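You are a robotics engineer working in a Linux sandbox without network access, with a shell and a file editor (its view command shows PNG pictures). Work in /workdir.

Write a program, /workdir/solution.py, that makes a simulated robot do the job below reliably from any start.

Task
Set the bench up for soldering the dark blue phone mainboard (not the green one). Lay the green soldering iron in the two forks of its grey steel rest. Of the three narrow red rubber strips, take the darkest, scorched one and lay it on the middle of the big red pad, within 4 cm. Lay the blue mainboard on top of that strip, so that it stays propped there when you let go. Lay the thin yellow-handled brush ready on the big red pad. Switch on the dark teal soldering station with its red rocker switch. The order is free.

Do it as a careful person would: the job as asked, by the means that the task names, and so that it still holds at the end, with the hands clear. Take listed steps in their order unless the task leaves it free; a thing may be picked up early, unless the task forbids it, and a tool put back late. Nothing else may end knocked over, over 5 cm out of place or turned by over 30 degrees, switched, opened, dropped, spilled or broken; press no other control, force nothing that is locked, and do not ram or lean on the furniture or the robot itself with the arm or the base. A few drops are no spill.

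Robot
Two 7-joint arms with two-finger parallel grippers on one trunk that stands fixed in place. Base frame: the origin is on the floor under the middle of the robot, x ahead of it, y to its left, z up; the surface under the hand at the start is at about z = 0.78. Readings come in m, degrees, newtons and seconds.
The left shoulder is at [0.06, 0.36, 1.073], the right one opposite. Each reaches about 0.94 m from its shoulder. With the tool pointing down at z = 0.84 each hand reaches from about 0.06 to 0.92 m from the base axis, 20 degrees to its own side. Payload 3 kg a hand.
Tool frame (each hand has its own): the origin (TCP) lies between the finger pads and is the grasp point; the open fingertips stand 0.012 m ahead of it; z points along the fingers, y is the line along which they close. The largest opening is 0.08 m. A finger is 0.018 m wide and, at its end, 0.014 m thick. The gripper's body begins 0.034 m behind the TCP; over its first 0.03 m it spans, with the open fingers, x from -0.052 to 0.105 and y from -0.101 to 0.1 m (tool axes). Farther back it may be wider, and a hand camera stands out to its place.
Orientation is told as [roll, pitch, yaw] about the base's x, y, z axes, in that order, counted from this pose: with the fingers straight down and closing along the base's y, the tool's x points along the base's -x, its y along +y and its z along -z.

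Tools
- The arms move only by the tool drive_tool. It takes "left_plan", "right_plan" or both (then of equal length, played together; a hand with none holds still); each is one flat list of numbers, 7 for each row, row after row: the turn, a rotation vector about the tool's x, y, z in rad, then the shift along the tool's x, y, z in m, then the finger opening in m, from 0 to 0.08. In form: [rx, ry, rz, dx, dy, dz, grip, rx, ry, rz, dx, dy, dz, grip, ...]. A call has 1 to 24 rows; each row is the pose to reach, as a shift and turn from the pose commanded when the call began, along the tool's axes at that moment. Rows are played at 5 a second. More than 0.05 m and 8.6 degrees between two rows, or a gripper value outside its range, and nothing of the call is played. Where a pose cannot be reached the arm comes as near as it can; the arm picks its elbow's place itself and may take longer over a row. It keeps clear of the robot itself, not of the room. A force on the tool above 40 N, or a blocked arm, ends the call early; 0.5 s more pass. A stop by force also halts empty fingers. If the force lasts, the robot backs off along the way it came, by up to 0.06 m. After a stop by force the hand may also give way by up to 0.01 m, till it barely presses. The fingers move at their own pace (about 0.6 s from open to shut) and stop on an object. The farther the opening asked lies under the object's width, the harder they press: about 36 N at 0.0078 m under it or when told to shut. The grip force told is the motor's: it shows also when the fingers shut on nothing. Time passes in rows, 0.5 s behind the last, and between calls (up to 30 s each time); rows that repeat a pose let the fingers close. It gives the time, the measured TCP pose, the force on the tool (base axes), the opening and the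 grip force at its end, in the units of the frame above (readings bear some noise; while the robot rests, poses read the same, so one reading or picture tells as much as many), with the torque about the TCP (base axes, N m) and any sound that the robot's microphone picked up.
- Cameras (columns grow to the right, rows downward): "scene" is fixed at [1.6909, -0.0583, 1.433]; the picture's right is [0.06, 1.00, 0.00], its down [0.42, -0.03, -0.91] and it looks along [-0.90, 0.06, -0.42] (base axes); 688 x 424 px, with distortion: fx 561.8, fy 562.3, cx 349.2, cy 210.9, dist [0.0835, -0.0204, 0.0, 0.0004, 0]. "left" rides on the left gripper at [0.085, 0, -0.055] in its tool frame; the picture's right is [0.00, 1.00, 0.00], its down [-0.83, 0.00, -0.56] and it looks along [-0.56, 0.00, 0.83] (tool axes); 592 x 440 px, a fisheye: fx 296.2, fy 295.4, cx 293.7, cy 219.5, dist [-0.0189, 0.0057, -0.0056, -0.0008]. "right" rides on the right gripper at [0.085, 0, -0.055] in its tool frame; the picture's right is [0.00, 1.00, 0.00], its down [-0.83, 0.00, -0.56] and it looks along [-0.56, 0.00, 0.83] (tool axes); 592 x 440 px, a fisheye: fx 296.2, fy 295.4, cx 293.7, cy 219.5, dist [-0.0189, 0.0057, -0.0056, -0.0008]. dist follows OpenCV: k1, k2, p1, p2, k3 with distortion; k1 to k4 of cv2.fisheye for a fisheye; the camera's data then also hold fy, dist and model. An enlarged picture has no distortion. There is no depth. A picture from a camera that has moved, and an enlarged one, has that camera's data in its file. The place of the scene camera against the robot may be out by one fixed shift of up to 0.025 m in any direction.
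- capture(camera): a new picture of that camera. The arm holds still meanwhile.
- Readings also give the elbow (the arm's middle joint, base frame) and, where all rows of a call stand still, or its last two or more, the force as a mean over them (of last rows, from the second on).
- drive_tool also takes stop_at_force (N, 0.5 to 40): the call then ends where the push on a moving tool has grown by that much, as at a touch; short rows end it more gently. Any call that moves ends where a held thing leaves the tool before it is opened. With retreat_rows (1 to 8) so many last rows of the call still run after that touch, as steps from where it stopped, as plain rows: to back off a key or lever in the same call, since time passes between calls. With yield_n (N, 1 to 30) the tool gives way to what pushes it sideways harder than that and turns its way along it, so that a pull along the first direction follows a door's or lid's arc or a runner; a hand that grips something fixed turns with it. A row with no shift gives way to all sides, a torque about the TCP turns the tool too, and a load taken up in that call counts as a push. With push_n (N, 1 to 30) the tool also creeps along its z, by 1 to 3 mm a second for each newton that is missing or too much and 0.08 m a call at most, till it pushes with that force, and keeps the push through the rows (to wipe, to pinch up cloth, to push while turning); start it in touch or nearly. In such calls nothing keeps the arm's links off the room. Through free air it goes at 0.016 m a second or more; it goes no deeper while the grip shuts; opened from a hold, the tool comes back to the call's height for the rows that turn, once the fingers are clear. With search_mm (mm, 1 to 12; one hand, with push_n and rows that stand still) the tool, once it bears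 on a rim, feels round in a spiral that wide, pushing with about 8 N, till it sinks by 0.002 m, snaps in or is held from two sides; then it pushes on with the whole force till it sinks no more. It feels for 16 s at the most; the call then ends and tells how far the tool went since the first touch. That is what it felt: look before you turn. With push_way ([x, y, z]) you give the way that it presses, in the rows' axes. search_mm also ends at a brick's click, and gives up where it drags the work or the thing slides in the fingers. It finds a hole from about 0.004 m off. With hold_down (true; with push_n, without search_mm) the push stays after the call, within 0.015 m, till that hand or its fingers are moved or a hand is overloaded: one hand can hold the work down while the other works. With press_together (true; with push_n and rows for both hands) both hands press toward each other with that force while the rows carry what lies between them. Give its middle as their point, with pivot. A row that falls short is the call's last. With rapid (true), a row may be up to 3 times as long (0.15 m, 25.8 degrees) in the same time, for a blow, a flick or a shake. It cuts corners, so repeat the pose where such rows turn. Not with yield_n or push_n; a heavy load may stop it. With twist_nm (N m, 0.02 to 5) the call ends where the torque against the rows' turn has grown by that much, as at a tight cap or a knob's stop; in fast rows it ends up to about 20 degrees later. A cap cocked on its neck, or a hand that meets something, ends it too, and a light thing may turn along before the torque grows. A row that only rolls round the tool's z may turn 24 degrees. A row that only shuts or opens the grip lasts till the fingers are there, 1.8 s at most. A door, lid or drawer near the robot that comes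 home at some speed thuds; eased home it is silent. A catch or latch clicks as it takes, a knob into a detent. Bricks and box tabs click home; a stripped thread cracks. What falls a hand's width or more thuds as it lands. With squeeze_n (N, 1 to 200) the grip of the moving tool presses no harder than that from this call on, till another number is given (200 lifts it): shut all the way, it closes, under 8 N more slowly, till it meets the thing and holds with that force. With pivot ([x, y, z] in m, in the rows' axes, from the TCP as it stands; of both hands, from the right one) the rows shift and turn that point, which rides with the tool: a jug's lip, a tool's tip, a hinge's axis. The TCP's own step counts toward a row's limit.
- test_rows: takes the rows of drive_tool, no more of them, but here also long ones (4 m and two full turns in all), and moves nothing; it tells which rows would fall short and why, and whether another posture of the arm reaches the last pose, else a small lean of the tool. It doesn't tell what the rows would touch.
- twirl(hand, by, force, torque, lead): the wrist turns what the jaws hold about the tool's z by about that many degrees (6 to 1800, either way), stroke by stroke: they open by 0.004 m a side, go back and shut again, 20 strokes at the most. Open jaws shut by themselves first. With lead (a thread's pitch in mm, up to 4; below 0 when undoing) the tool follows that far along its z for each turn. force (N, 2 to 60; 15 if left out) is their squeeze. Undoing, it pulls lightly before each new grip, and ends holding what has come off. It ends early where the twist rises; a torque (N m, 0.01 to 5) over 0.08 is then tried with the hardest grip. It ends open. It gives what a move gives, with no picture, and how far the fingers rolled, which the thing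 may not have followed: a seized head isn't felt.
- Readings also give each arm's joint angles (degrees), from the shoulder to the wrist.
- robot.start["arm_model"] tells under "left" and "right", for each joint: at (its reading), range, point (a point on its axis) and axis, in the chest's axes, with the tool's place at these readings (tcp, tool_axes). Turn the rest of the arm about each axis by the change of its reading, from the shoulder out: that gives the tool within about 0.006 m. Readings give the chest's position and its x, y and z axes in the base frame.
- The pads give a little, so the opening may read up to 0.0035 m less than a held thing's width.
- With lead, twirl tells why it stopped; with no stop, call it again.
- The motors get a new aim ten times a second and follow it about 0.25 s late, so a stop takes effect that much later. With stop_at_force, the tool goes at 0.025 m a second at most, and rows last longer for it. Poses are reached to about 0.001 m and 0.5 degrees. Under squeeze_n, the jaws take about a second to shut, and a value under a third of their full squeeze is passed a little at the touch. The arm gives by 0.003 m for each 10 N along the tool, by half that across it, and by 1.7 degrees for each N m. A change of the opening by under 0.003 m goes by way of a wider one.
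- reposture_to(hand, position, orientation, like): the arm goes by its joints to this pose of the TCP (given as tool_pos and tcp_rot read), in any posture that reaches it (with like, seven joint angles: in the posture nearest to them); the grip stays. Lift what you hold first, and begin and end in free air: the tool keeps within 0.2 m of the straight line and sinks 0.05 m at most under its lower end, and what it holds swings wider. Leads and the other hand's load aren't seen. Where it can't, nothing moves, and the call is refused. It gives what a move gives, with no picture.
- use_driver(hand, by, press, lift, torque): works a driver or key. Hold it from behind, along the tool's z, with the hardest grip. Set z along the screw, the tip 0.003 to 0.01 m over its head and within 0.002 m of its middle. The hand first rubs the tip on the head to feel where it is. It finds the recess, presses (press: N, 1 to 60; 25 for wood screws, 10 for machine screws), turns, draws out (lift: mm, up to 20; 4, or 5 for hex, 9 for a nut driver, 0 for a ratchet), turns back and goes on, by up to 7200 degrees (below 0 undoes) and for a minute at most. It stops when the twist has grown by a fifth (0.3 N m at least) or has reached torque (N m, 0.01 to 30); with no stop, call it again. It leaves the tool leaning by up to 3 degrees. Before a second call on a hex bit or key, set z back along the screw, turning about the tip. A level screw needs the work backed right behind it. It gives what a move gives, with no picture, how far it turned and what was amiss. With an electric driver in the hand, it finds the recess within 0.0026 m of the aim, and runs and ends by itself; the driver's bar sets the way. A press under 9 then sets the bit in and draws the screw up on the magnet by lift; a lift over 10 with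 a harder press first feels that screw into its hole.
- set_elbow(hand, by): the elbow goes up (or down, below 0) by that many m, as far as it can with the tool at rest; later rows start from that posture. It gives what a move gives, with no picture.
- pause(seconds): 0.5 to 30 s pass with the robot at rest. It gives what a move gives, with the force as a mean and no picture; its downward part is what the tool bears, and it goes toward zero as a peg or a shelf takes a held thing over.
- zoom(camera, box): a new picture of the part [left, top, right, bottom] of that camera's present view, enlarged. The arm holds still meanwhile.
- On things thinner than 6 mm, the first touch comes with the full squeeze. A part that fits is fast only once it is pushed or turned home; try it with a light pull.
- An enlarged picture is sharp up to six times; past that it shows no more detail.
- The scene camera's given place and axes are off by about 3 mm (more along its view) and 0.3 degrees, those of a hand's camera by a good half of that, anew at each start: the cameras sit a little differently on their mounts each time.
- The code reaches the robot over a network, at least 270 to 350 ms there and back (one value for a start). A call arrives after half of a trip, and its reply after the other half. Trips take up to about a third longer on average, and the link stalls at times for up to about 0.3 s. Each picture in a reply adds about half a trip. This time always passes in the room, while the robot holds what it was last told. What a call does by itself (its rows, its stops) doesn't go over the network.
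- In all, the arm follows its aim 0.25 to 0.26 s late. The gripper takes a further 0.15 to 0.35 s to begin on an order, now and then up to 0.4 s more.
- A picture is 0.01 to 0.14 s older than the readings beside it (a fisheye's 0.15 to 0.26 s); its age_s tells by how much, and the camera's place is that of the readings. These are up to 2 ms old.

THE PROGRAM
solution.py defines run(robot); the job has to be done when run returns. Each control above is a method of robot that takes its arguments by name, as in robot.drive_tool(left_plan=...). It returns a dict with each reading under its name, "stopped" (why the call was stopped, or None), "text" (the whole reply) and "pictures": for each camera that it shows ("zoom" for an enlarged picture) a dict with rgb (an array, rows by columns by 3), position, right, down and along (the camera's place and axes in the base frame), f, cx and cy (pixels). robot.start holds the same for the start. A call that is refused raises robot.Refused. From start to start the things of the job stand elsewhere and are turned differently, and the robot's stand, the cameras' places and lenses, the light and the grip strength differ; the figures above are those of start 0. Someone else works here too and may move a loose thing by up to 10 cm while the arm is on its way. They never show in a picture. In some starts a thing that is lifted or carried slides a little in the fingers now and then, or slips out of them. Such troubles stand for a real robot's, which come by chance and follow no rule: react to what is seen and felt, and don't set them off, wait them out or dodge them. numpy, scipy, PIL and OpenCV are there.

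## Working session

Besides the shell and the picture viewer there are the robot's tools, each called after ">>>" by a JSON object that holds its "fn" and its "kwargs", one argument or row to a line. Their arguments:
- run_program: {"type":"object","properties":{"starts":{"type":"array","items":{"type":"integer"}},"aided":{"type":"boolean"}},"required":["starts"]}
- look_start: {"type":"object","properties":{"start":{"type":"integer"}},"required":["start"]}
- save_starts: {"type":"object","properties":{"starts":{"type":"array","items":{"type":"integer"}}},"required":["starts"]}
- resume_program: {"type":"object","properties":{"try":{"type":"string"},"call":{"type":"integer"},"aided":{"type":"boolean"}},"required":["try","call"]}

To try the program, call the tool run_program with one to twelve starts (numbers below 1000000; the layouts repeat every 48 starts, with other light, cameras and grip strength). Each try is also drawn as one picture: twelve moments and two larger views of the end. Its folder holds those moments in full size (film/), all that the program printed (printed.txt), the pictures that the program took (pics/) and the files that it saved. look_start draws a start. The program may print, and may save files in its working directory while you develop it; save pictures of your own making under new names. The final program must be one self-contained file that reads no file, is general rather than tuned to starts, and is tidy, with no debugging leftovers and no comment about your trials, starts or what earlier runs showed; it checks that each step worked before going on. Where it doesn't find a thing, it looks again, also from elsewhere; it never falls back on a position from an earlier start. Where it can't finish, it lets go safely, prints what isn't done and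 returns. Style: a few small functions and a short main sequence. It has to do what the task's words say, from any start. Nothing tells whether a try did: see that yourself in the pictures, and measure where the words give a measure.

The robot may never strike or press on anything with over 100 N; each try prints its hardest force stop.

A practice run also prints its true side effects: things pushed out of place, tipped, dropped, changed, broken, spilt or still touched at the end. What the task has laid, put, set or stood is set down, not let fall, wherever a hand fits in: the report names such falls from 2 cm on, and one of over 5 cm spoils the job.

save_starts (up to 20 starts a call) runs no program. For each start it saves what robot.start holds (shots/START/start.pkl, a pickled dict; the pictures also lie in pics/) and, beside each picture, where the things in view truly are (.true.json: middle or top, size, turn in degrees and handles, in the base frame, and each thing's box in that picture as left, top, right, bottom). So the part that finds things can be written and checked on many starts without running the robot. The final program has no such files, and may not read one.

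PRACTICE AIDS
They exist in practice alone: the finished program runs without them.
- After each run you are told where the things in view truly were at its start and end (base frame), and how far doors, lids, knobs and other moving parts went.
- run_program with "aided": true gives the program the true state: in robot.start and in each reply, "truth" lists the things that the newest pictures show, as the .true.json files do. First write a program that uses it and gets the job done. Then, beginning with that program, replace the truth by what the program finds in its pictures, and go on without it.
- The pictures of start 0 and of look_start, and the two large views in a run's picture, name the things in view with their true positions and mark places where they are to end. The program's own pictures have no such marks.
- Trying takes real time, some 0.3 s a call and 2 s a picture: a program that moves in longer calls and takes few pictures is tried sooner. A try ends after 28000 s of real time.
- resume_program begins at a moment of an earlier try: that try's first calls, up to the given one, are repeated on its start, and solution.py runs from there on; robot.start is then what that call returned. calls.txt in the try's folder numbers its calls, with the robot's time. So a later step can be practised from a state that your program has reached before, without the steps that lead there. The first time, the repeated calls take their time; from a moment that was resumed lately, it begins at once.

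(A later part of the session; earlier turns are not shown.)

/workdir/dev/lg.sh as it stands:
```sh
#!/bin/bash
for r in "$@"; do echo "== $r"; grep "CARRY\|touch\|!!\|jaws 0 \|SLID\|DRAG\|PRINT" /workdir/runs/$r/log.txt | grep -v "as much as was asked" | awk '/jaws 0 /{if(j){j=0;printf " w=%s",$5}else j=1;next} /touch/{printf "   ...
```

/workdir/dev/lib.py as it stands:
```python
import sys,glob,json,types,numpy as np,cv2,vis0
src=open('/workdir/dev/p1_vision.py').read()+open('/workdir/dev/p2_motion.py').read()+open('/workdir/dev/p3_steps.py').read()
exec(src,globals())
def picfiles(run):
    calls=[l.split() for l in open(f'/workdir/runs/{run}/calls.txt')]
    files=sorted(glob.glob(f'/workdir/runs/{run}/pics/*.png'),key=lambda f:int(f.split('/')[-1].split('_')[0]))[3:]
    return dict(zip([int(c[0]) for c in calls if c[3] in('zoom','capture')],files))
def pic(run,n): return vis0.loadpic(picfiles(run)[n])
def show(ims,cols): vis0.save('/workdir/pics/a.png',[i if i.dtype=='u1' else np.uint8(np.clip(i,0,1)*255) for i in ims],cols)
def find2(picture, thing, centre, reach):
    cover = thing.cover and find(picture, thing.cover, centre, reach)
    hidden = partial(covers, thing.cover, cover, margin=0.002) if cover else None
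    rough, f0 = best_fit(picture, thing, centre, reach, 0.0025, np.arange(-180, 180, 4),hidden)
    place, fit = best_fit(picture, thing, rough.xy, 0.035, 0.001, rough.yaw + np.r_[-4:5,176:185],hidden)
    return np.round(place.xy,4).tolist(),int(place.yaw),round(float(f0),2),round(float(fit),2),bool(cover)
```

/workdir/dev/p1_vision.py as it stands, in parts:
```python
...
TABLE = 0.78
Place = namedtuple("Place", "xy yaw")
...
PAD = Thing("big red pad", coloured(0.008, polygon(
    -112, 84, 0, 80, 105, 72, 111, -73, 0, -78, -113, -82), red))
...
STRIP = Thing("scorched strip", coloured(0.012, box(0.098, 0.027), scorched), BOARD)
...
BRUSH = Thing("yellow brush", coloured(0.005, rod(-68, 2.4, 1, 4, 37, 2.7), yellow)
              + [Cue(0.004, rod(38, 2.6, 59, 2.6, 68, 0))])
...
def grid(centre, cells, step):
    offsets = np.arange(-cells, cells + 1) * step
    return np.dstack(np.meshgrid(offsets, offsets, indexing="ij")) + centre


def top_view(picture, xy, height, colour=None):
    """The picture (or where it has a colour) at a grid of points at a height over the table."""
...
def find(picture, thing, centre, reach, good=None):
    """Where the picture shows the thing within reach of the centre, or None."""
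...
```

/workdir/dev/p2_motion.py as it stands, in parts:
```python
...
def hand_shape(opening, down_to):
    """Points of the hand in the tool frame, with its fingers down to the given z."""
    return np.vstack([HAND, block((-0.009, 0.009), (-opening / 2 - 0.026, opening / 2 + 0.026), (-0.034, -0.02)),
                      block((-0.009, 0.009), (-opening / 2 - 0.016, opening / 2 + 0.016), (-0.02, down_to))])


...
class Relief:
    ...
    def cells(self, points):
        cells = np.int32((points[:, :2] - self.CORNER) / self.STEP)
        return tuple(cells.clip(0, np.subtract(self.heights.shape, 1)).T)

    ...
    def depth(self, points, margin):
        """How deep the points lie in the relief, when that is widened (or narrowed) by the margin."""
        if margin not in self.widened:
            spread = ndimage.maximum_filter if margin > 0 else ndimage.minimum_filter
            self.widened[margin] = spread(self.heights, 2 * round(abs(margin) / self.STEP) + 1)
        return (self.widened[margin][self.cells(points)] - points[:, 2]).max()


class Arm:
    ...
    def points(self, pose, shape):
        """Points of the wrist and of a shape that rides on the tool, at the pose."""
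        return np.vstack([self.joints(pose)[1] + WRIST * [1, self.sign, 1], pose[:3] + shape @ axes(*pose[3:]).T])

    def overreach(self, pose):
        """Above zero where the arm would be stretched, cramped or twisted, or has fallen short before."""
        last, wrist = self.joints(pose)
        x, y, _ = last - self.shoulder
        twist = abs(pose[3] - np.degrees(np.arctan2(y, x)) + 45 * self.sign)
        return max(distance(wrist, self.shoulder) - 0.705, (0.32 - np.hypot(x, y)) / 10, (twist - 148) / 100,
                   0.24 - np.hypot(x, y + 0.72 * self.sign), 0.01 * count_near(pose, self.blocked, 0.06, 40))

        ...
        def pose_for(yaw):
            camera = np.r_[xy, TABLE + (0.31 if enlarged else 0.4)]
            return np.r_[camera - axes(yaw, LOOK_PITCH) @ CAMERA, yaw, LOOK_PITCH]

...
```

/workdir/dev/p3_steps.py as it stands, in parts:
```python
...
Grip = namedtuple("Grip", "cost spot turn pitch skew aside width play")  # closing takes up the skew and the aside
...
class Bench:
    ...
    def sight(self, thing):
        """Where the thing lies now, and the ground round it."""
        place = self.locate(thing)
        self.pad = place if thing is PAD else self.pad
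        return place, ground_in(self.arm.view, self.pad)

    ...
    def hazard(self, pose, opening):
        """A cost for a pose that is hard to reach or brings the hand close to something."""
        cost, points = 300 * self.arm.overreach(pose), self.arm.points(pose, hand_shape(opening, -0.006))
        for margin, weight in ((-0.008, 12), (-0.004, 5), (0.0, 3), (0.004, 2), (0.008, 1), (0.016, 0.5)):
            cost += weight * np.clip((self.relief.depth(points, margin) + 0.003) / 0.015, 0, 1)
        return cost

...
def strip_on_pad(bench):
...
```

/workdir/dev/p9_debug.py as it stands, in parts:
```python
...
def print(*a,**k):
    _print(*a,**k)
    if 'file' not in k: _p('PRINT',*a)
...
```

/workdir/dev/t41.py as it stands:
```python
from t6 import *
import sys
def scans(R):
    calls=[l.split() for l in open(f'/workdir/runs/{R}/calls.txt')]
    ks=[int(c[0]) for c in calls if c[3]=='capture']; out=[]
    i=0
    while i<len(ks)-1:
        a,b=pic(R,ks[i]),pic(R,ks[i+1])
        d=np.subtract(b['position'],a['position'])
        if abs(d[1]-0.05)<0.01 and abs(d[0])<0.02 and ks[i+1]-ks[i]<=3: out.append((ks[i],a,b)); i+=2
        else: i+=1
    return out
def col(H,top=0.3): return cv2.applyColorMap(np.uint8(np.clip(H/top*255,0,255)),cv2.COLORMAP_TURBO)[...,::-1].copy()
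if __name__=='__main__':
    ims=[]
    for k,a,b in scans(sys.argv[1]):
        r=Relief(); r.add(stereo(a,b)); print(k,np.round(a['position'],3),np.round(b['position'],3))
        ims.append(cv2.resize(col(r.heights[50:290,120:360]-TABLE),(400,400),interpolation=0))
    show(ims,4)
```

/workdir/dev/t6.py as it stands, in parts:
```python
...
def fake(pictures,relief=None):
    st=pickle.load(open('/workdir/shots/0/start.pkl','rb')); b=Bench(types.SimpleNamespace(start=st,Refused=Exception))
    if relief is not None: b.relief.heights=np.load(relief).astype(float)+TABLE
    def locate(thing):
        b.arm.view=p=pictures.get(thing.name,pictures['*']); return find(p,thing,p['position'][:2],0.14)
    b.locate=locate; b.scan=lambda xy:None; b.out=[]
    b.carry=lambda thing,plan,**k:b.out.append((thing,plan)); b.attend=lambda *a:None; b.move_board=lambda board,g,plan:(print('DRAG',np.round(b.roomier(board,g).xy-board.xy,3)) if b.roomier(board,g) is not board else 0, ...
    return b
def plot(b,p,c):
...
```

```bash
cd /workdir/dev && bash lg.sh 028_start126 028_start103 028_start102 028_start49 028_start109 028_start66 028_start78; grep "fit yellow brush zoom" ../runs/028_start126/log.txt
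```

```text
== 028_start126
 74.6 #30 CARRY left soldering iron 2.01 ((0.02, 0.0), 0,0.012, 0.011) [0.364, -0.08, 0.8, -102.0, 0.0] [0.397, -0.225, 0.816, -91.0, 0.0] t[0.1,-1.1,0.3] w=0.0104 t[-0.4,-0.4,0.8]
 134.8 #53 SLID [0.4061, 0.1435]
 143.5 #57 CARRY left scorched strip 3.65 ((0.008, 0.0), 0,0.027, 0.014) [0.401, 0.148, 0.8, -181.0, 0.0] [0.395, 0.001, 0.804, -82.0, 0.0] t[0.2,0.4,0.2] w=0.0254 t[0.0,0.1,1.4]
 179.4 #71 CARRY left blue mainboard 3.90 ((0.015, 0.0), 180,0.0437, 0.011) [0.423, 0.083, 0.8, 26.0, 0.0] [0.391, 0.023, 0.808, -81.0, 0.0] t[-0.1,0.6,0.3] w=0.0421 t[0.4,0.1,0.5]
 250.7 #99 CARRY left yellow brush 9.32 ((0.024, 0.0), 0, -27, 15, -0.024, 0.0063, 0.011) [0.914, 0.337, 0.795, -42.0, -27.0] [0.452, 0.093, 0.803, -12.0, -27.0] t[-0.3,0.7,0.2] w=0.0
 280.2 #105 PRINT brush_on_pad: the fingers did not close well on the yellow brush
 328.9 #127 CARRY left yellow brush 24.40 ((0.012, 0.0), 0, -12, 30, -0.024, 0.0072, 0.011) [0.928, 0.431, 0.794, -11.0, -12.0] [0.437, 0.096, 0.802, -12.0, -12.0]
 328.9 #127 PRINT brush_on_pad: there is no safe way to get at the yellow brush t[1.7,-0.1,0.6]
 490.1 #191 CARRY left yellow brush 20.15 ((0.012, 0.0), 180, 12, 30, 0.024, 0.0072, 0.011) [0.928, 0.431, 0.794, -191.0, 12.0] [0.436, 0.1, 0.802, -172.0, 12.0]
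 490.1 #191 PRINT brush_on_pad: there is no safe way to get at the yellow brush
 596.5 #234 CARRY left yellow brush 20.50 ((0.012, 0.0), 0, -12, 30, -0.024, 0.0072, 0.011) [0.928, 0.431, 0.794, -11.0, -12.0] [0.44, 0.095, 0.802, -12.0, -12.0]
 596.5 #234 PRINT brush_on_pad: there is no safe way to get at the yellow brush
 606.9 #236 PRINT Not done: brush on pad

== 028_start103
 74.5 #30 CARRY left soldering iron 10.72 ((0.0, 0.0), 0,0.012, 0.011) [0.318, -0.01, 0.8, -101.0, 0.0] [0.348, -0.156, 0.816, -89.0, 0.0] t[1.3,0.8,0.2] w=0.0107 t[0.5,0.0,0.3]
 135.7 #53 SLID [0.3586, 0.1931]
 169.8 #67 CARRY right scorched strip 6.34 ((0.016, 0.0), 0,0.027, 0.014) [0.343, 0.198, 0.8, 180.0, 0.0] [0.341, 0.066, 0.804, 188.0, 0.0] t[-1.1,2.3,0.3] w=0.0254 t[1.2,-0.5,7.1] t[0.4,0.1,6.5] t[-0.2,0.4,6.4
 214.0 #86 CARRY right blue mainboard 3.32 ((0.003, 0.0), 0,0.0437, 0.011) [0.371, 0.146, 0.8, 44.0, 0.0] [0.35, 0.068, 0.808, 10.0, 0.0] t[-0.1,-0.8,0.1] w=0.0423 t[-1.6,0.4,5.1]
 290.4 #116 CARRY left yellow brush 1.41 ((-0.012, 0.0), 180,0.0074, 0.011) [0.763, 0.187, 0.792, -89.0, 0.0] [0.387, 0.146, 0.8, -12.0, 0.0] t[-0.4,0.1,0.4] w=0.0001
 308.1 #122 PRINT brush_on_pad: the fingers did not close well on the yellow brush
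 348.8 #140 CARRY left yellow brush 3.82 ((-0.024, 0.0), 180, 27, 0, 0.0, 0.0068, 0.011) [0.742, 0.107, 0.795, -82.0, 27.0] [0.397, 0.143, 0.803, -12.0, 27.0] t[0.1,-0.7,0.4] w=0.0053 t[-0.4,0.3,0.4] t[1.0,0.0,
 439.2 #171 PRINT The bench is set up.

== 028_start102
 72.8 #30 CARRY left soldering iron 4.22 ((0.0, 0.0), 0,0.012, 0.011) [0.316, -0.06, 0.8, -101.0, 0.0] [0.346, -0.205, 0.816, -91.0, 0.0] t[0.0,2.4,0.3] w=0.0106 t[1.3,0.3,0.4]
 114.2 #48 CARRY left blue mainboard 5.47 ((0.0, 0.0), 270,0.063, 0.011) [0.369, 0.105, 0.8, -99.0, 0.0] [0.424, 0.065, 0.8, -2.0, 0.0] t[0.2,-1.2,0.5] w=0.061 t[1.4,1.0,0.2]
 168.4 #69 SLID [0.3541, 0.1444]
 182.2 #75 CARRY left scorched strip 2.43 ((0.008, 0.0), 180,0.027, 0.014) [0.347, 0.149, 0.8, -1.0, 0.0] [0.343, 0.037, 0.804, -92.0, 0.0] t[0.2,0.5,0.2] w=0.0254 t[-0.6,-0.2,1.0]
 215.3 #89 CARRY left blue mainboard 4.10 ((0.0, 0.0), 90,0.063, 0.011) [0.423, 0.067, 0.8, -181.0, 0.0] [0.34, 0.029, 0.808, -183.0, 0.0] t[-0.2,1.8,0.3] w=0.0559
 235.4 #95 PRINT board_on_strip: the fingers did not close well on the blue mainboard
 236.7 #96 !! [0.4228, 0.0686, 0.8025] [0.2, 0.0, 179.1] 0.0425 stopped in row 2 (left hand): the held thing left the tool; the commanded pose is now the measured one Non
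 236.7 #96 PRINT The hand is not clear yet: stopped in row 2 (left hand): the held thing left the tool; the commanded pose is now the measured one
 249.6 #103 CARRY left blue mainboard 3.89 ((0.0, 0.003), 270,0.063, 0.011) [0.42, 0.073, 0.8, -4.0, 0.0] [0.337, 0.029, 0.808, -4.0, 0.0] t[-1.4,0.7,0.5] w=0.061 t[0.9,0.3,0.4]
 310.5 #129 CARRY left yellow brush 1.04 ((0.018, 0.0), 0,0.0068, 0.011) [0.775, 0.136, 0.792, 78.0, 0.0] [0.391, 0.102, 0.8, 8.0, 0.0] t[2.0,-0.7,0.4] w=0.0064 t[1.3,0.6,0.4] t[-0.6,0.9,1.0]
 399.6 #161 PRINT The bench is set up.

== 028_start49
 74.7 #30 CARRY left soldering iron 2.86 ((0.0, 0.0), 0,0.012, 0.011) [0.368, -0.062, 0.8, -101.0, 0.0] [0.398, -0.207, 0.816, -89.0, 0.0] t[-0.7,-0.2,0.3] w=0.0107 t[-0.5,0.3,0.6]
 118.9 #48 CARRY left blue mainboard 4.94 ((0.0, 0.003), 270,0.063, 0.011) [0.414, 0.105, 0.8, -108.0, 0.0] [0.475, 0.067, 0.8, -182.0, 0.0] t[-0.8,0.4,0.4] w=0.0606 t[0.8,0.1,0.6]
 176.7 #69 SLID [0.4065, 0.144]
 190.4 #75 CARRY left scorched strip 2.50 ((0.008, 0.0), 180,0.027, 0.014) [0.4, 0.147, 0.8, -1.0, 0.0] [0.393, 0.036, 0.804, -92.0, 0.0] t[0.4,0.5,0.2] w=0.025 t[-0.3,0.2,1.5]
 225.7 #89 CARRY left blue mainboard 4.19 ((0.0, 0.0), 90,0.063, 0.011) [0.475, 0.065, 0.8, -1.0, 0.0] [0.393, 0.028, 0.808, -3.0, 0.0] t[-0.6,-0.3,0.2] w=0.0
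 248.9 #95 PRINT board_on_strip: the fingers did not close well on the blue mainboard
 262.9 #102 CARRY left blue mainboard 2.80 ((0.003, 0.0), 0,0.0437, 0.011) [0.429, 0.095, 0.8, -99.0, 0.0] [0.393, 0.03, 0.808, -93.0, 0.0] t[-0.3,-0.9,0.1] w=0.042 t[0.6,0.0,0.3]
 324.7 #128 CARRY left yellow brush 1.28 ((0.0, 0.0), 180, 27, 0, 0.0, 0.008, 0.011) [0.904, 0.185, 0.795, -175.0, 27.0] [0.425, 0.112, 0.803, -182.0, 27.0] t[-1.3,-0.5,0.2] w=0.0068 t[0.8,-0.6,0.1] t[1.0,-0.5,
 435.5 #169 PRINT The bench is set up.

== 028_start109
 73.6 #30 CARRY left soldering iron 6.07 ((0.0, 0.0), 0,0.012, 0.011) [0.368, -0.061, 0.8, -102.0, 0.0] [0.397, -0.206, 0.816, -91.0, 0.0] t[-0.2,-0.3,0.2] w=0.0107 t[-0.1,-0.7,0.4]
 118.1 #48 CARRY left blue mainboard 2.96 ((0.012, 0.0), 0,0.0437, 0.011) [0.427, 0.093, 0.8, -127.0, 0.0] [0.475, 0.077, 0.8, -12.0, 0.0] t[0.2,-0.6,0.4] w=0.042
 135.8 #54 !! [0.4406, 0.0882, 0.8198] [-0.4, -0.1, -93.6] 0.024 stopped in row 7 (left hand): the held thing left the tool; the commanded pose is now the measured one No
 135.8 #54 PRINT strip_on_pad: stopped in row 7 (left hand): the held thing left the tool; the commanded pose is now the measured one
 150.0 #61 CARRY left blue mainboard 2.63 ((0.012, 0.0), 180,0.0437, 0.011) [0.429, 0.092, 0.8, 55.0, 0.0] [0.475, 0.082, 0.8, -182.0, 0.0] t[0.3,0.3,0.2] w=0.042 t[-0.4,0.5,1.7]
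 226.6 #86 SLID [0.4084, 0.1444]
 240.1 #92 CARRY left scorched strip 3.37 ((-0.012, 0.0), 180,0.027, 0.014) [0.399, 0.148, 0.8, -182.0, 0.0] [0.392, 0.01, 0.804, -102.0, 0.0] t[-0.4,-0.3,0.4] w=0.0253 t[0.5,0.4,0.8]
 275.1 #106 CARRY left blue mainboard 2.67 ((0.003, 0.0), 180,0.0437, 0.011) [0.468, 0.083, 0.8, -182.0, 0.0] [0.391, 0.019, 0.808, -11.0, 0.0] t[0.1,-0.5,0.1] w=0.0423 t[-0.3,-0.1,1.2]
 351.6 #136 CARRY left yellow brush 3.49 ((-0.006, 0.0), 180,0.0077, 0.003) [0.853, 0.312, 0.792, -92.0, 0.0] [0.431, 0.112, 0.8, -2.0, 0.0] t[0.0,0.1,0.5] w=0.007 t[-0.5,-0.2,0.3] t[1.6,-0.4,0.1]
 469.8 #178 PRINT The bench is set up.

== 028_start66
 73.5 #30 CARRY left soldering iron 2.86 ((0.0, 0.0), 0,0.012, 0.011) [0.318, -0.11, 0.8, -101.0, 0.0] [0.347, -0.254, 0.816, -91.0, 0.0] t[0.6,-0.6,0.4] w=0.011 t[-0.5,0.0,1.5]
 120.3 #50 CARRY left blue mainboard 2.99 ((0.006, 0.0), 180,0.0437, 0.011) [0.33, 0.054, 0.8, -79.0, 0.0] [0.421, 0.034, 0.8, -182.0, 0.0] t[0.1,-0.3,0.2] w=0.042 t[0.2,0.7,1.4]
 177.3 #71 SLID [0.3576, 0.0956]
 199.7 #80 CARRY left scorched strip 3.22 ((0.008, 0.0), 0,0.027, 0.014) [0.351, 0.099, 0.8, -181.0, 0.0] [0.341, -0.039, 0.804, -102.0, 0.0] t[0.2,-0.3,0.1] w=0.0252 t[-0.1,-0.2,1.7]
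 236.5 #94 CARRY left blue mainboard 3.88 ((0.006, 0.0), 0,0.0437, 0.011) [0.419, 0.035, 0.8, -1.0, 0.0] [0.342, -0.037, 0.808, -101.0, 0.0] t[-0.2,-1.0,0.2] w=0.0416 t[0.6,-0.4,0.9]
 300.0 #120 CARRY left yellow brush 2.74 ((-0.03, 0.0), 0, 12, 0, 0.0, 0.0066, 0.003) [0.644, 0.281, 0.794, -88.0, 12.0] [0.404, 0.053, 0.802, -172.0, 12.0] t[0.5,-0.4,0.4] w=0.0002
 321.3 #126 PRINT brush_on_pad: the fingers did not close well on the yellow brush
 359.9 #144 CARRY left yellow brush 3.22 ((0.018, 0.0), 0, -12, 0, 0.0, 0.0068, 0.003) [0.668, 0.167, 0.794, -84.0, -12.0] [0.392, 0.059, 0.802, -2.0, -12.0] t[0.4,0.3,0.3] w=0.0062 t[-0.5,-0.9,0.3] t[0.1,0.1,0
 497.1 #192 PRINT The bench is set up.

== 028_start78
 74.5 #30 CARRY left soldering iron 2.86 ((0.0, 0.0), 0,0.012, 0.011) [0.368, -0.06, 0.8, -102.0, 0.0] [0.398, -0.205, 0.816, -89.0, 0.0] t[0.7,0.3,0.3] w=0.0106 t[0.1,-1.2,0.4]
 130.6 #53 SLID [0.4056, 0.1456]
 139.5 #57 CARRY left scorched strip 3.60 ((0.008, 0.0), 0,0.027, 0.014) [0.4, 0.149, 0.8, -181.0, 0.0] [0.395, 0.001, 0.804, -82.0, 0.0] t[1.1,-1.0,0.2] w=0.0256 t[0.0,0.4,1.3]
 174.2 #71 CARRY left blue mainboard 3.09 ((0.012, 0.0), 180,0.0437, 0.011) [0.426, 0.086, 0.8, 26.0, 0.0] [0.391, 0.025, 0.808, -82.0, 0.0] t[-0.9,-0.8,0.4] w=0.0415 t[-0.1,-0.2,1.0]
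 243.6 #99 CARRY left yellow brush 7.81 ((0.012, 0.0), 180, 27, 45, 0.012, 0.0072, 0.011) [0.921, 0.355, 0.795, -192.0, 27.0] [0.44, 0.096, 0.803, -192.0, 27.0] t[1.0,0.7,0.2] w=0.0258 w=0.0062 t[-0.1,-0.4,0.3]
 373.5 #145 PRINT The bench is set up.

 227.4 #88   fit yellow brush zoom [0.9165, 0.3755] -57 0.85  
 250.7 #99   fit yellow brush zoom [0.9165, 0.375] -57 0.85  
 300.9 #113   fit yellow brush zoom [0.924, 0.4625] -40 0.88  
 304.7 #115   fit yellow brush zoom [0.924, 0.4625] -41 0.88  
 328.9 #127   fit yellow brush zoom [0.924, 0.4625] -41 0.88  
 465.8 #179   fit yellow brush zoom [0.924, 0.4625] -41 0.88  
 490.1 #191   fit yellow brush zoom [0.924, 0.4625] -41 0.88  
 572.0 #222   fit yellow brush zoom [0.924, 0.4625] -41 0.88  
 596.5 #234   fit yellow brush zoom [0.924, 0.4625] -41 0.88  
```

```bash
cd /workdir/dev && sed -n '/SLID/,/CARRY right blue/p' ../runs/028_start103/log.txt | cut -c1-170; cat > t46.py <<'E'
from t6 import *
R='028_start103'; ims=[]
P={'*':pic(R,int(sys.argv[1])),STRIP.name:pic(R,int(sys.argv[2]))}
b=fake(P,f'../runs/{R}/relief.npy'); b.pad=find(P['*'],PAD,P['*']['position'][:2],0.1); b.arm=b.spare
out=[]; pl=b.plan_on_pad
def spy(thing,*a):
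    r=pl(thing,*a); out.append((thing,r,a[0][0].cost)); return r
b.plan_on_pad=spy; strip_on_pad(b); print(['%s %.2f/%.2f'%(o[0].name,o[1].cost,o[2]) for o in out], b.out[0][0].name)
for o in out:
    b.out=[o[:2]]; ims.append(plot(b,P['*'],b.pad.xy+[0,0.03]))
xy=grid(b.pad.xy+[0,0.03],200,0.0008)
for k in sys.argv[3:]: ims.append(top_view(pic(R,int(k)),xy,0.008)[0])
show(ims,3)
E
```

```text
 135.7 #53 SLID [0.3586, 0.1931]
 139.6 #54   at left [0.43, 0.19, 1.2, -91.6, 0.4] [17.0, -28.0, 6.0, 128.0, 3.0, 81.0, -70.0]
 142.2 #55 PARKED left [0.48, 0.5, 1.2, -0.1, 0.0] [6.0, -23.0, -20.0, 122.0, -8.0, 80.0, -12.0]
 148.8 #57   at right [0.43, 0.07, 1.01, 0.0, 20.1] [29.0, 16.0, 17.0, 106.0, 10.0, 73.0, 42.0]
 148.8 #58   fit big red pad zoom [0.3685, 0.067] -92 0.75  
 148.8 #58   fit big red pad zoom [0.367, 0.033] -93 0.63  
 152.8 #59   at right [0.43, 0.05, 1.01, -15.1, 20.1] [28.0, 10.0, 16.0, 114.0, 15.0, 67.0, 51.0]
 152.8 #60   fit big red pad zoom [0.3685, 0.068] -92 0.75  
 161.2 #62   at right [0.31, 0.08, 1.01, 164.9, 20.2] [34.0, -4.0, 32.0, 134.0, -24.0, 49.0, -84.0]
 161.2 #63   fit big red pad zoom [0.3735, 0.0685] -92 0.74  
 161.2 #63 camera error right [-0.00235011 -0.00088853]
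 164.3 #64   at right [0.31, 0.08, 1.01, 165.2, 20.1] [34.0, -4.0, 32.0, 134.0, -24.0, 48.0, -84.0]
 164.3 #65   fit big red pad zoom [0.371, 0.068] -92 0.74  
 164.3 #65   fit big red pad zoom [0.3705, 0.0645] -92 0.63  
 164.3 #65   fit blue mainboard zoom [0.3685, 0.144] 44 0.74  
 164.3 #65   fit blue mainboard zoom [0.4705, 0.0645] 142 0.48  
 164.3 #65   fit blue mainboard zoom [0.4715, 0.029] 90 0.45  
 169.8 #66   at right [0.3, 0.18, 1.01, 194.9, 19.9] [36.0, 8.0, 34.0, 123.0, -31.0, 42.0, -104.0]
 169.8 #67   fit blue mainboard zoom [0.3686, 0.1431] 44 0.71  
 169.8 #67   fit scorched strip zoom [0.3591, 0.1946] -180 0.89 M 
 169.8 #67   plan scorched strip 6.34 ((0.016, 0.0), 0, 0, 0)
 169.8 #67   fit blue mainboard zoom [0.3695, 0.143] 44 0.71  
 169.8 #67   plan scorched strip 2.77 ((0.008, 0.0), 0, 0, 0)
 169.8 #67   plan blue mainboard 5.56 ((-0.009, 0.0), 180, 0, 0)
 169.8 #67 CARRY right scorched strip 6.34 ((0.016, 0.0), 0, 0, 0, 0.0, 0.027, 0.014) [0.343, 0.198, 0.8, 180.0, 0.0] [0.341, 0.066, 0.804, 188.0, 0.0]
 180.2 #68   at right [0.34, 0.2, 0.83, 180.1, -0.1] [38.0, 36.0, 25.0, 110.0, -23.0, 39.0, -102.0]
 184.5 #70 touch [0.342, 0.1999, 0.8003, 180.1, -0.1] off [-1.1, 2.3, 0.3]
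 186.0 #71 jaws 0 0.0266
 187.4 #72 jaws 0 0.0254
 191.1 #73   at right [0.34, 0.07, 0.85, 188.3, 0.3] [24.0, 19.0, 31.0, 135.0, -20.0, 30.0, -117.0]
 195.3 #75 touch [0.3424, 0.0658, 0.8111, 187.9, -0.1] off [1.2, -0.5, 7.1]
 198.9 #77 touch [0.3416, 0.0664, 0.8105, 187.8, 0.0] off [0.4, 0.1, 6.5]
 202.4 #79 touch [0.341, 0.0667, 0.8104, 188.3, 0.1] off [-0.2, 0.4, 6.4]
 206.0 #81 touch [0.3409, 0.0662, 0.8104, 187.8, 0.1] off [-0.3, -0.1, 6.4]
 209.1 #83 jaws 0.035 0.0351
 214.0 #85   at right [0.31, 0.05, 1.01, 195.0, 19.9] [19.0, -16.0, 42.0, 146.0, -7.0, 32.0, -128.0]
 214.0 #86   fit big red pad zoom [0.371, 0.068] -92 0.77  
 214.0 #86   fit big red pad zoom [0.3685, 0.033] -93 0.63  
 214.0 #86   fit blue mainboard zoom [0.3685, 0.144] 44 0.74  
 214.0 #86   fit blue mainboard zoom [0.4715, 0.028] 90 0.46  
 214.0 #86   fit blue mainboard zoom [0.3684, 0.1437] 44 0.73  
 214.0 #86   fit scorched strip zoom [0.3559, 0.0687] -170 0.69 M 
 214.0 #86   fit blue mainboard zoom [0.3684, 0.1437] 44 0.73  
 214.0 #86   fit scorched strip zoom [0.3559, 0.0687] -170 0.69 M 
 214.0 #86   fit blue mainboard zoom [0.369, 0.144] 44 0.74  
 214.0 #86   fit blue mainboard zoom [0.472, 0.028] 90 0.45  
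 214.0 #86 CARRY right blue mainboard 3.32 ((0.003, 0.0), 0, 0, 0, 0.0, 0.0437, 0.011) [0.371, 0.146, 0.8, 44.0, 0.0] [0.35, 0.068, 0.808, 10.0, 0.0]
```

```bash
cd /workdir/dev && python t46.py 65 67 65 67 86
```

```text
['scorched strip 5.88/3.36', 'scorched strip 2.87/2.05', 'blue mainboard 5.22/1.54'] scorched strip
scorched strip 5.88 ((0.016, 0.0), 0, 0, 0, 0.0, 0.027, 0.014) [  0.346   0.199   0.8   180.      0.   ] [3.43e-01 7.50e-02 8.04e-01 9.80e+01 0.00e+00] [-0.031  0.006]
scorched strip 2.87 ((0.012, 0.0), 0, 0, 0, 0.0, 0.027, 0.014) [  0.35    0.199   0.8   180.      0.   ] [3.41e-01 6.20e-02 8.04e-01 2.48e+02 0.00e+00] [-0.032 -0.007]
blue mainboard 5.22 ((-0.009, 0.0), 0, 0, 0, 0.0, 0.0437, 0.011) [ 0.365  0.139  0.8   44.     0.   ] [4.30e-01 1.37e-01 8.00e-01 1.78e+02 0.00e+00] [0.057 0.068]
```

View /workdir/pics/a.png

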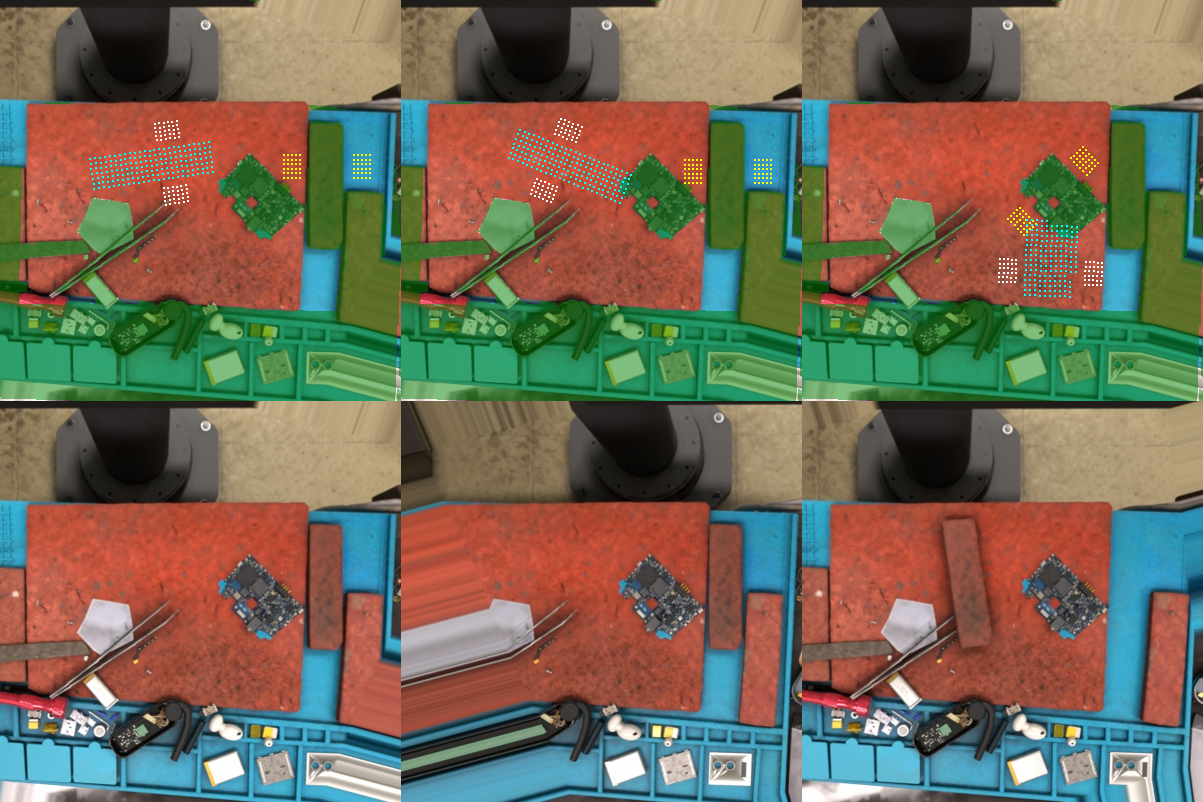

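```bash
cd /workdir/dev && cat > t47.py <<'E'
from t41 import *
R='028_start126'; p=pic(R,191)
b=fake({'*':p},f'../runs/{R}/relief.npy'); b.pad=Place(np.array([0.42,0.02]),-92)
place,g=b.sight(BRUSH); print(place, b.arm.shoulder)
rows=[]
for x in range(-66,67,11):
  for yaw in range(-200,100,10):
    for pitch in (0,12,20,27,34,41,48,-12,-20,-27,-34,-41,-48):
      for aside in (0,):
        grip=Grip(0,(x/1000,0),yaw-place.yaw,pitch,0,aside,0.0,0.0)
        start=b.pose_for(place,grip,TABLE+0.003)
        o=b.arm.overreach(start)
        if o>0.03: continue
        pts=b.arm.points(start,hand_shape(0.0,-0.006))
        d=[b.relief.depth(pts,m) for m in (-0.008,-0.004,0,0.004,0.008,0.016)]
        hs=b.relief.heights[b.relief.cells(pts)]-pts[:,2]; w=pts[hs.argmax()]
        rows.append((round(float(b.hazard(start,0.0)),1),x,int(start[3]),pitch,round(float(o),3),np.round(d,3).tolist(),np.round(w,3).tolist()))
print(len(rows))
for r in sorted(rows)[:25]: print(r)
xy=grid(np.array([0.85,0.42]),250,0.001); H=b.relief.heights[b.relief.cells(xy.reshape(-1,2))].reshape(501,501)-TABLE
v,s=top_view(pic(R,min(q for q in picfiles(R) if q>=186)),xy,0)
show([col(H),v*s[...,None]*1.4],2)
E
python t47.py
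```

```text
Place(xy=array([0.9261, 0.4648]), yaw=np.int64(-41)) [0.0599 0.36   1.073 ]
1018
(11.6, 22, -130, 41, 0.026, [-0.006, -0.003, -0.001, 0.129, 0.136, 0.137], [0.764, 0.403, 0.871])
(13.7, 22, -160, 27, 0.024, [-0.017, -0.014, 0.072, 0.081, 0.09, 0.107], [0.842, 0.521, 0.874])
(14.4, 44, -160, 34, 0.027, [-0.001, 0.001, 0.002, 0.004, 0.081, 0.089], [0.764, 0.399, 0.866])
(15.6, 33, -160, 34, 0.02, [-0.001, 0.002, 0.081, 0.089, 0.089, 0.106], [0.842, 0.511, 0.865])
(16.4, 11, -160, 27, 0.016, [-0.016, 0.072, 0.081, 0.09, 0.099, 0.107], [0.842, 0.519, 0.865])
(16.7, 33, -170, 27, 0.03, [-0.015, 0.001, 0.037, 0.037, 0.037, 0.059], [0.819, 0.481, 0.909])
(16.8, 11, -130, 41, 0.018, [-0.006, 0.129, 0.136, 0.137, 0.137, 0.137], [0.832, 0.493, 0.809])
(16.9, 22, -160, 34, 0.012, [-0.001, 0.081, 0.089, 0.097, 0.106, 0.114], [0.839, 0.52, 0.857])
(18.5, 22, -140, 34, 0.023, [-0.014, 0.095, 0.113, 0.118, 0.132, 0.132], [0.834, 0.491, 0.832])
(18.6, 11, -120, 48, 0.028, [-0.0, 0.002, 0.123, 0.133, 0.141, 0.142], [0.834, 0.486, 0.82])
(18.8, 33, -150, 34, 0.024, [-0.007, 0.079, 0.081, 0.096, 0.114, 0.114], [0.832, 0.491, 0.865])
(19.0, 44, -170, 34, 0.025, [0.002, 0.003, 0.007, 0.055, 0.056, 0.056], [0.76, 0.397, 0.863])
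(19.1, 11, -130, 34, 0.025, [-0.016, 0.123, 0.131, 0.132, 0.132, 0.132], [0.833, 0.494, 0.814])
(19.4, 33, -170, 34, 0.018, [0.003, 0.005, 0.055, 0.056, 0.056, 0.083], [0.717, 0.479, 0.891])
(19.9, 22, -150, 27, 0.028, [-0.017, 0.08, 0.098, 0.107, 0.107, 0.121], [0.843, 0.509, 0.847])
(19.9, 22, 30, -27, 0.028, [-0.011, 0.08, 0.098, 0.107, 0.107, 0.121], [0.843, 0.509, 0.847])
(20.9, 33, -140, 41, 0.023, [0.004, 0.006, 0.008, 0.119, 0.121, 0.137], [0.76, 0.402, 0.862])
(21.1, 22, -140, 41, 0.015, [0.003, 0.119, 0.121, 0.13, 0.137, 0.137], [0.831, 0.489, 0.825])
(21.4, 44, 20, -34, 0.027, [0.003, 0.003, 0.069, 0.079, 0.089, 0.09], [0.831, 0.483, 0.875])
(23.1, 22, 40, -34, 0.023, [0.003, 0.095, 0.113, 0.118, 0.132, 0.132], [0.834, 0.491, 0.832])
(23.5, -66, -180, 20, 0.0, [0.123, 0.123, 0.124, 0.124, 0.124, 0.126], [0.844, 0.562, 0.822])
(23.5, -66, -180, 27, 0.0, [0.131, 0.131, 0.131, 0.132, 0.132, 0.135], [0.809, 0.525, 0.815])
(23.5, -66, -180, 34, 0.0, [0.138, 0.139, 0.139, 0.139, 0.14, 0.14], [0.807, 0.525, 0.807])
(23.5, -66, -180, 41, 0.0, [0.146, 0.147, 0.147, 0.147, 0.149, 0.149], [0.807, 0.525, 0.799])
(23.5, -66, -180, 48, 0.0, [0.155, 0.168, 0.169, 0.169, 0.169, 0.169], [0.633, 0.502, 0.818])
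```

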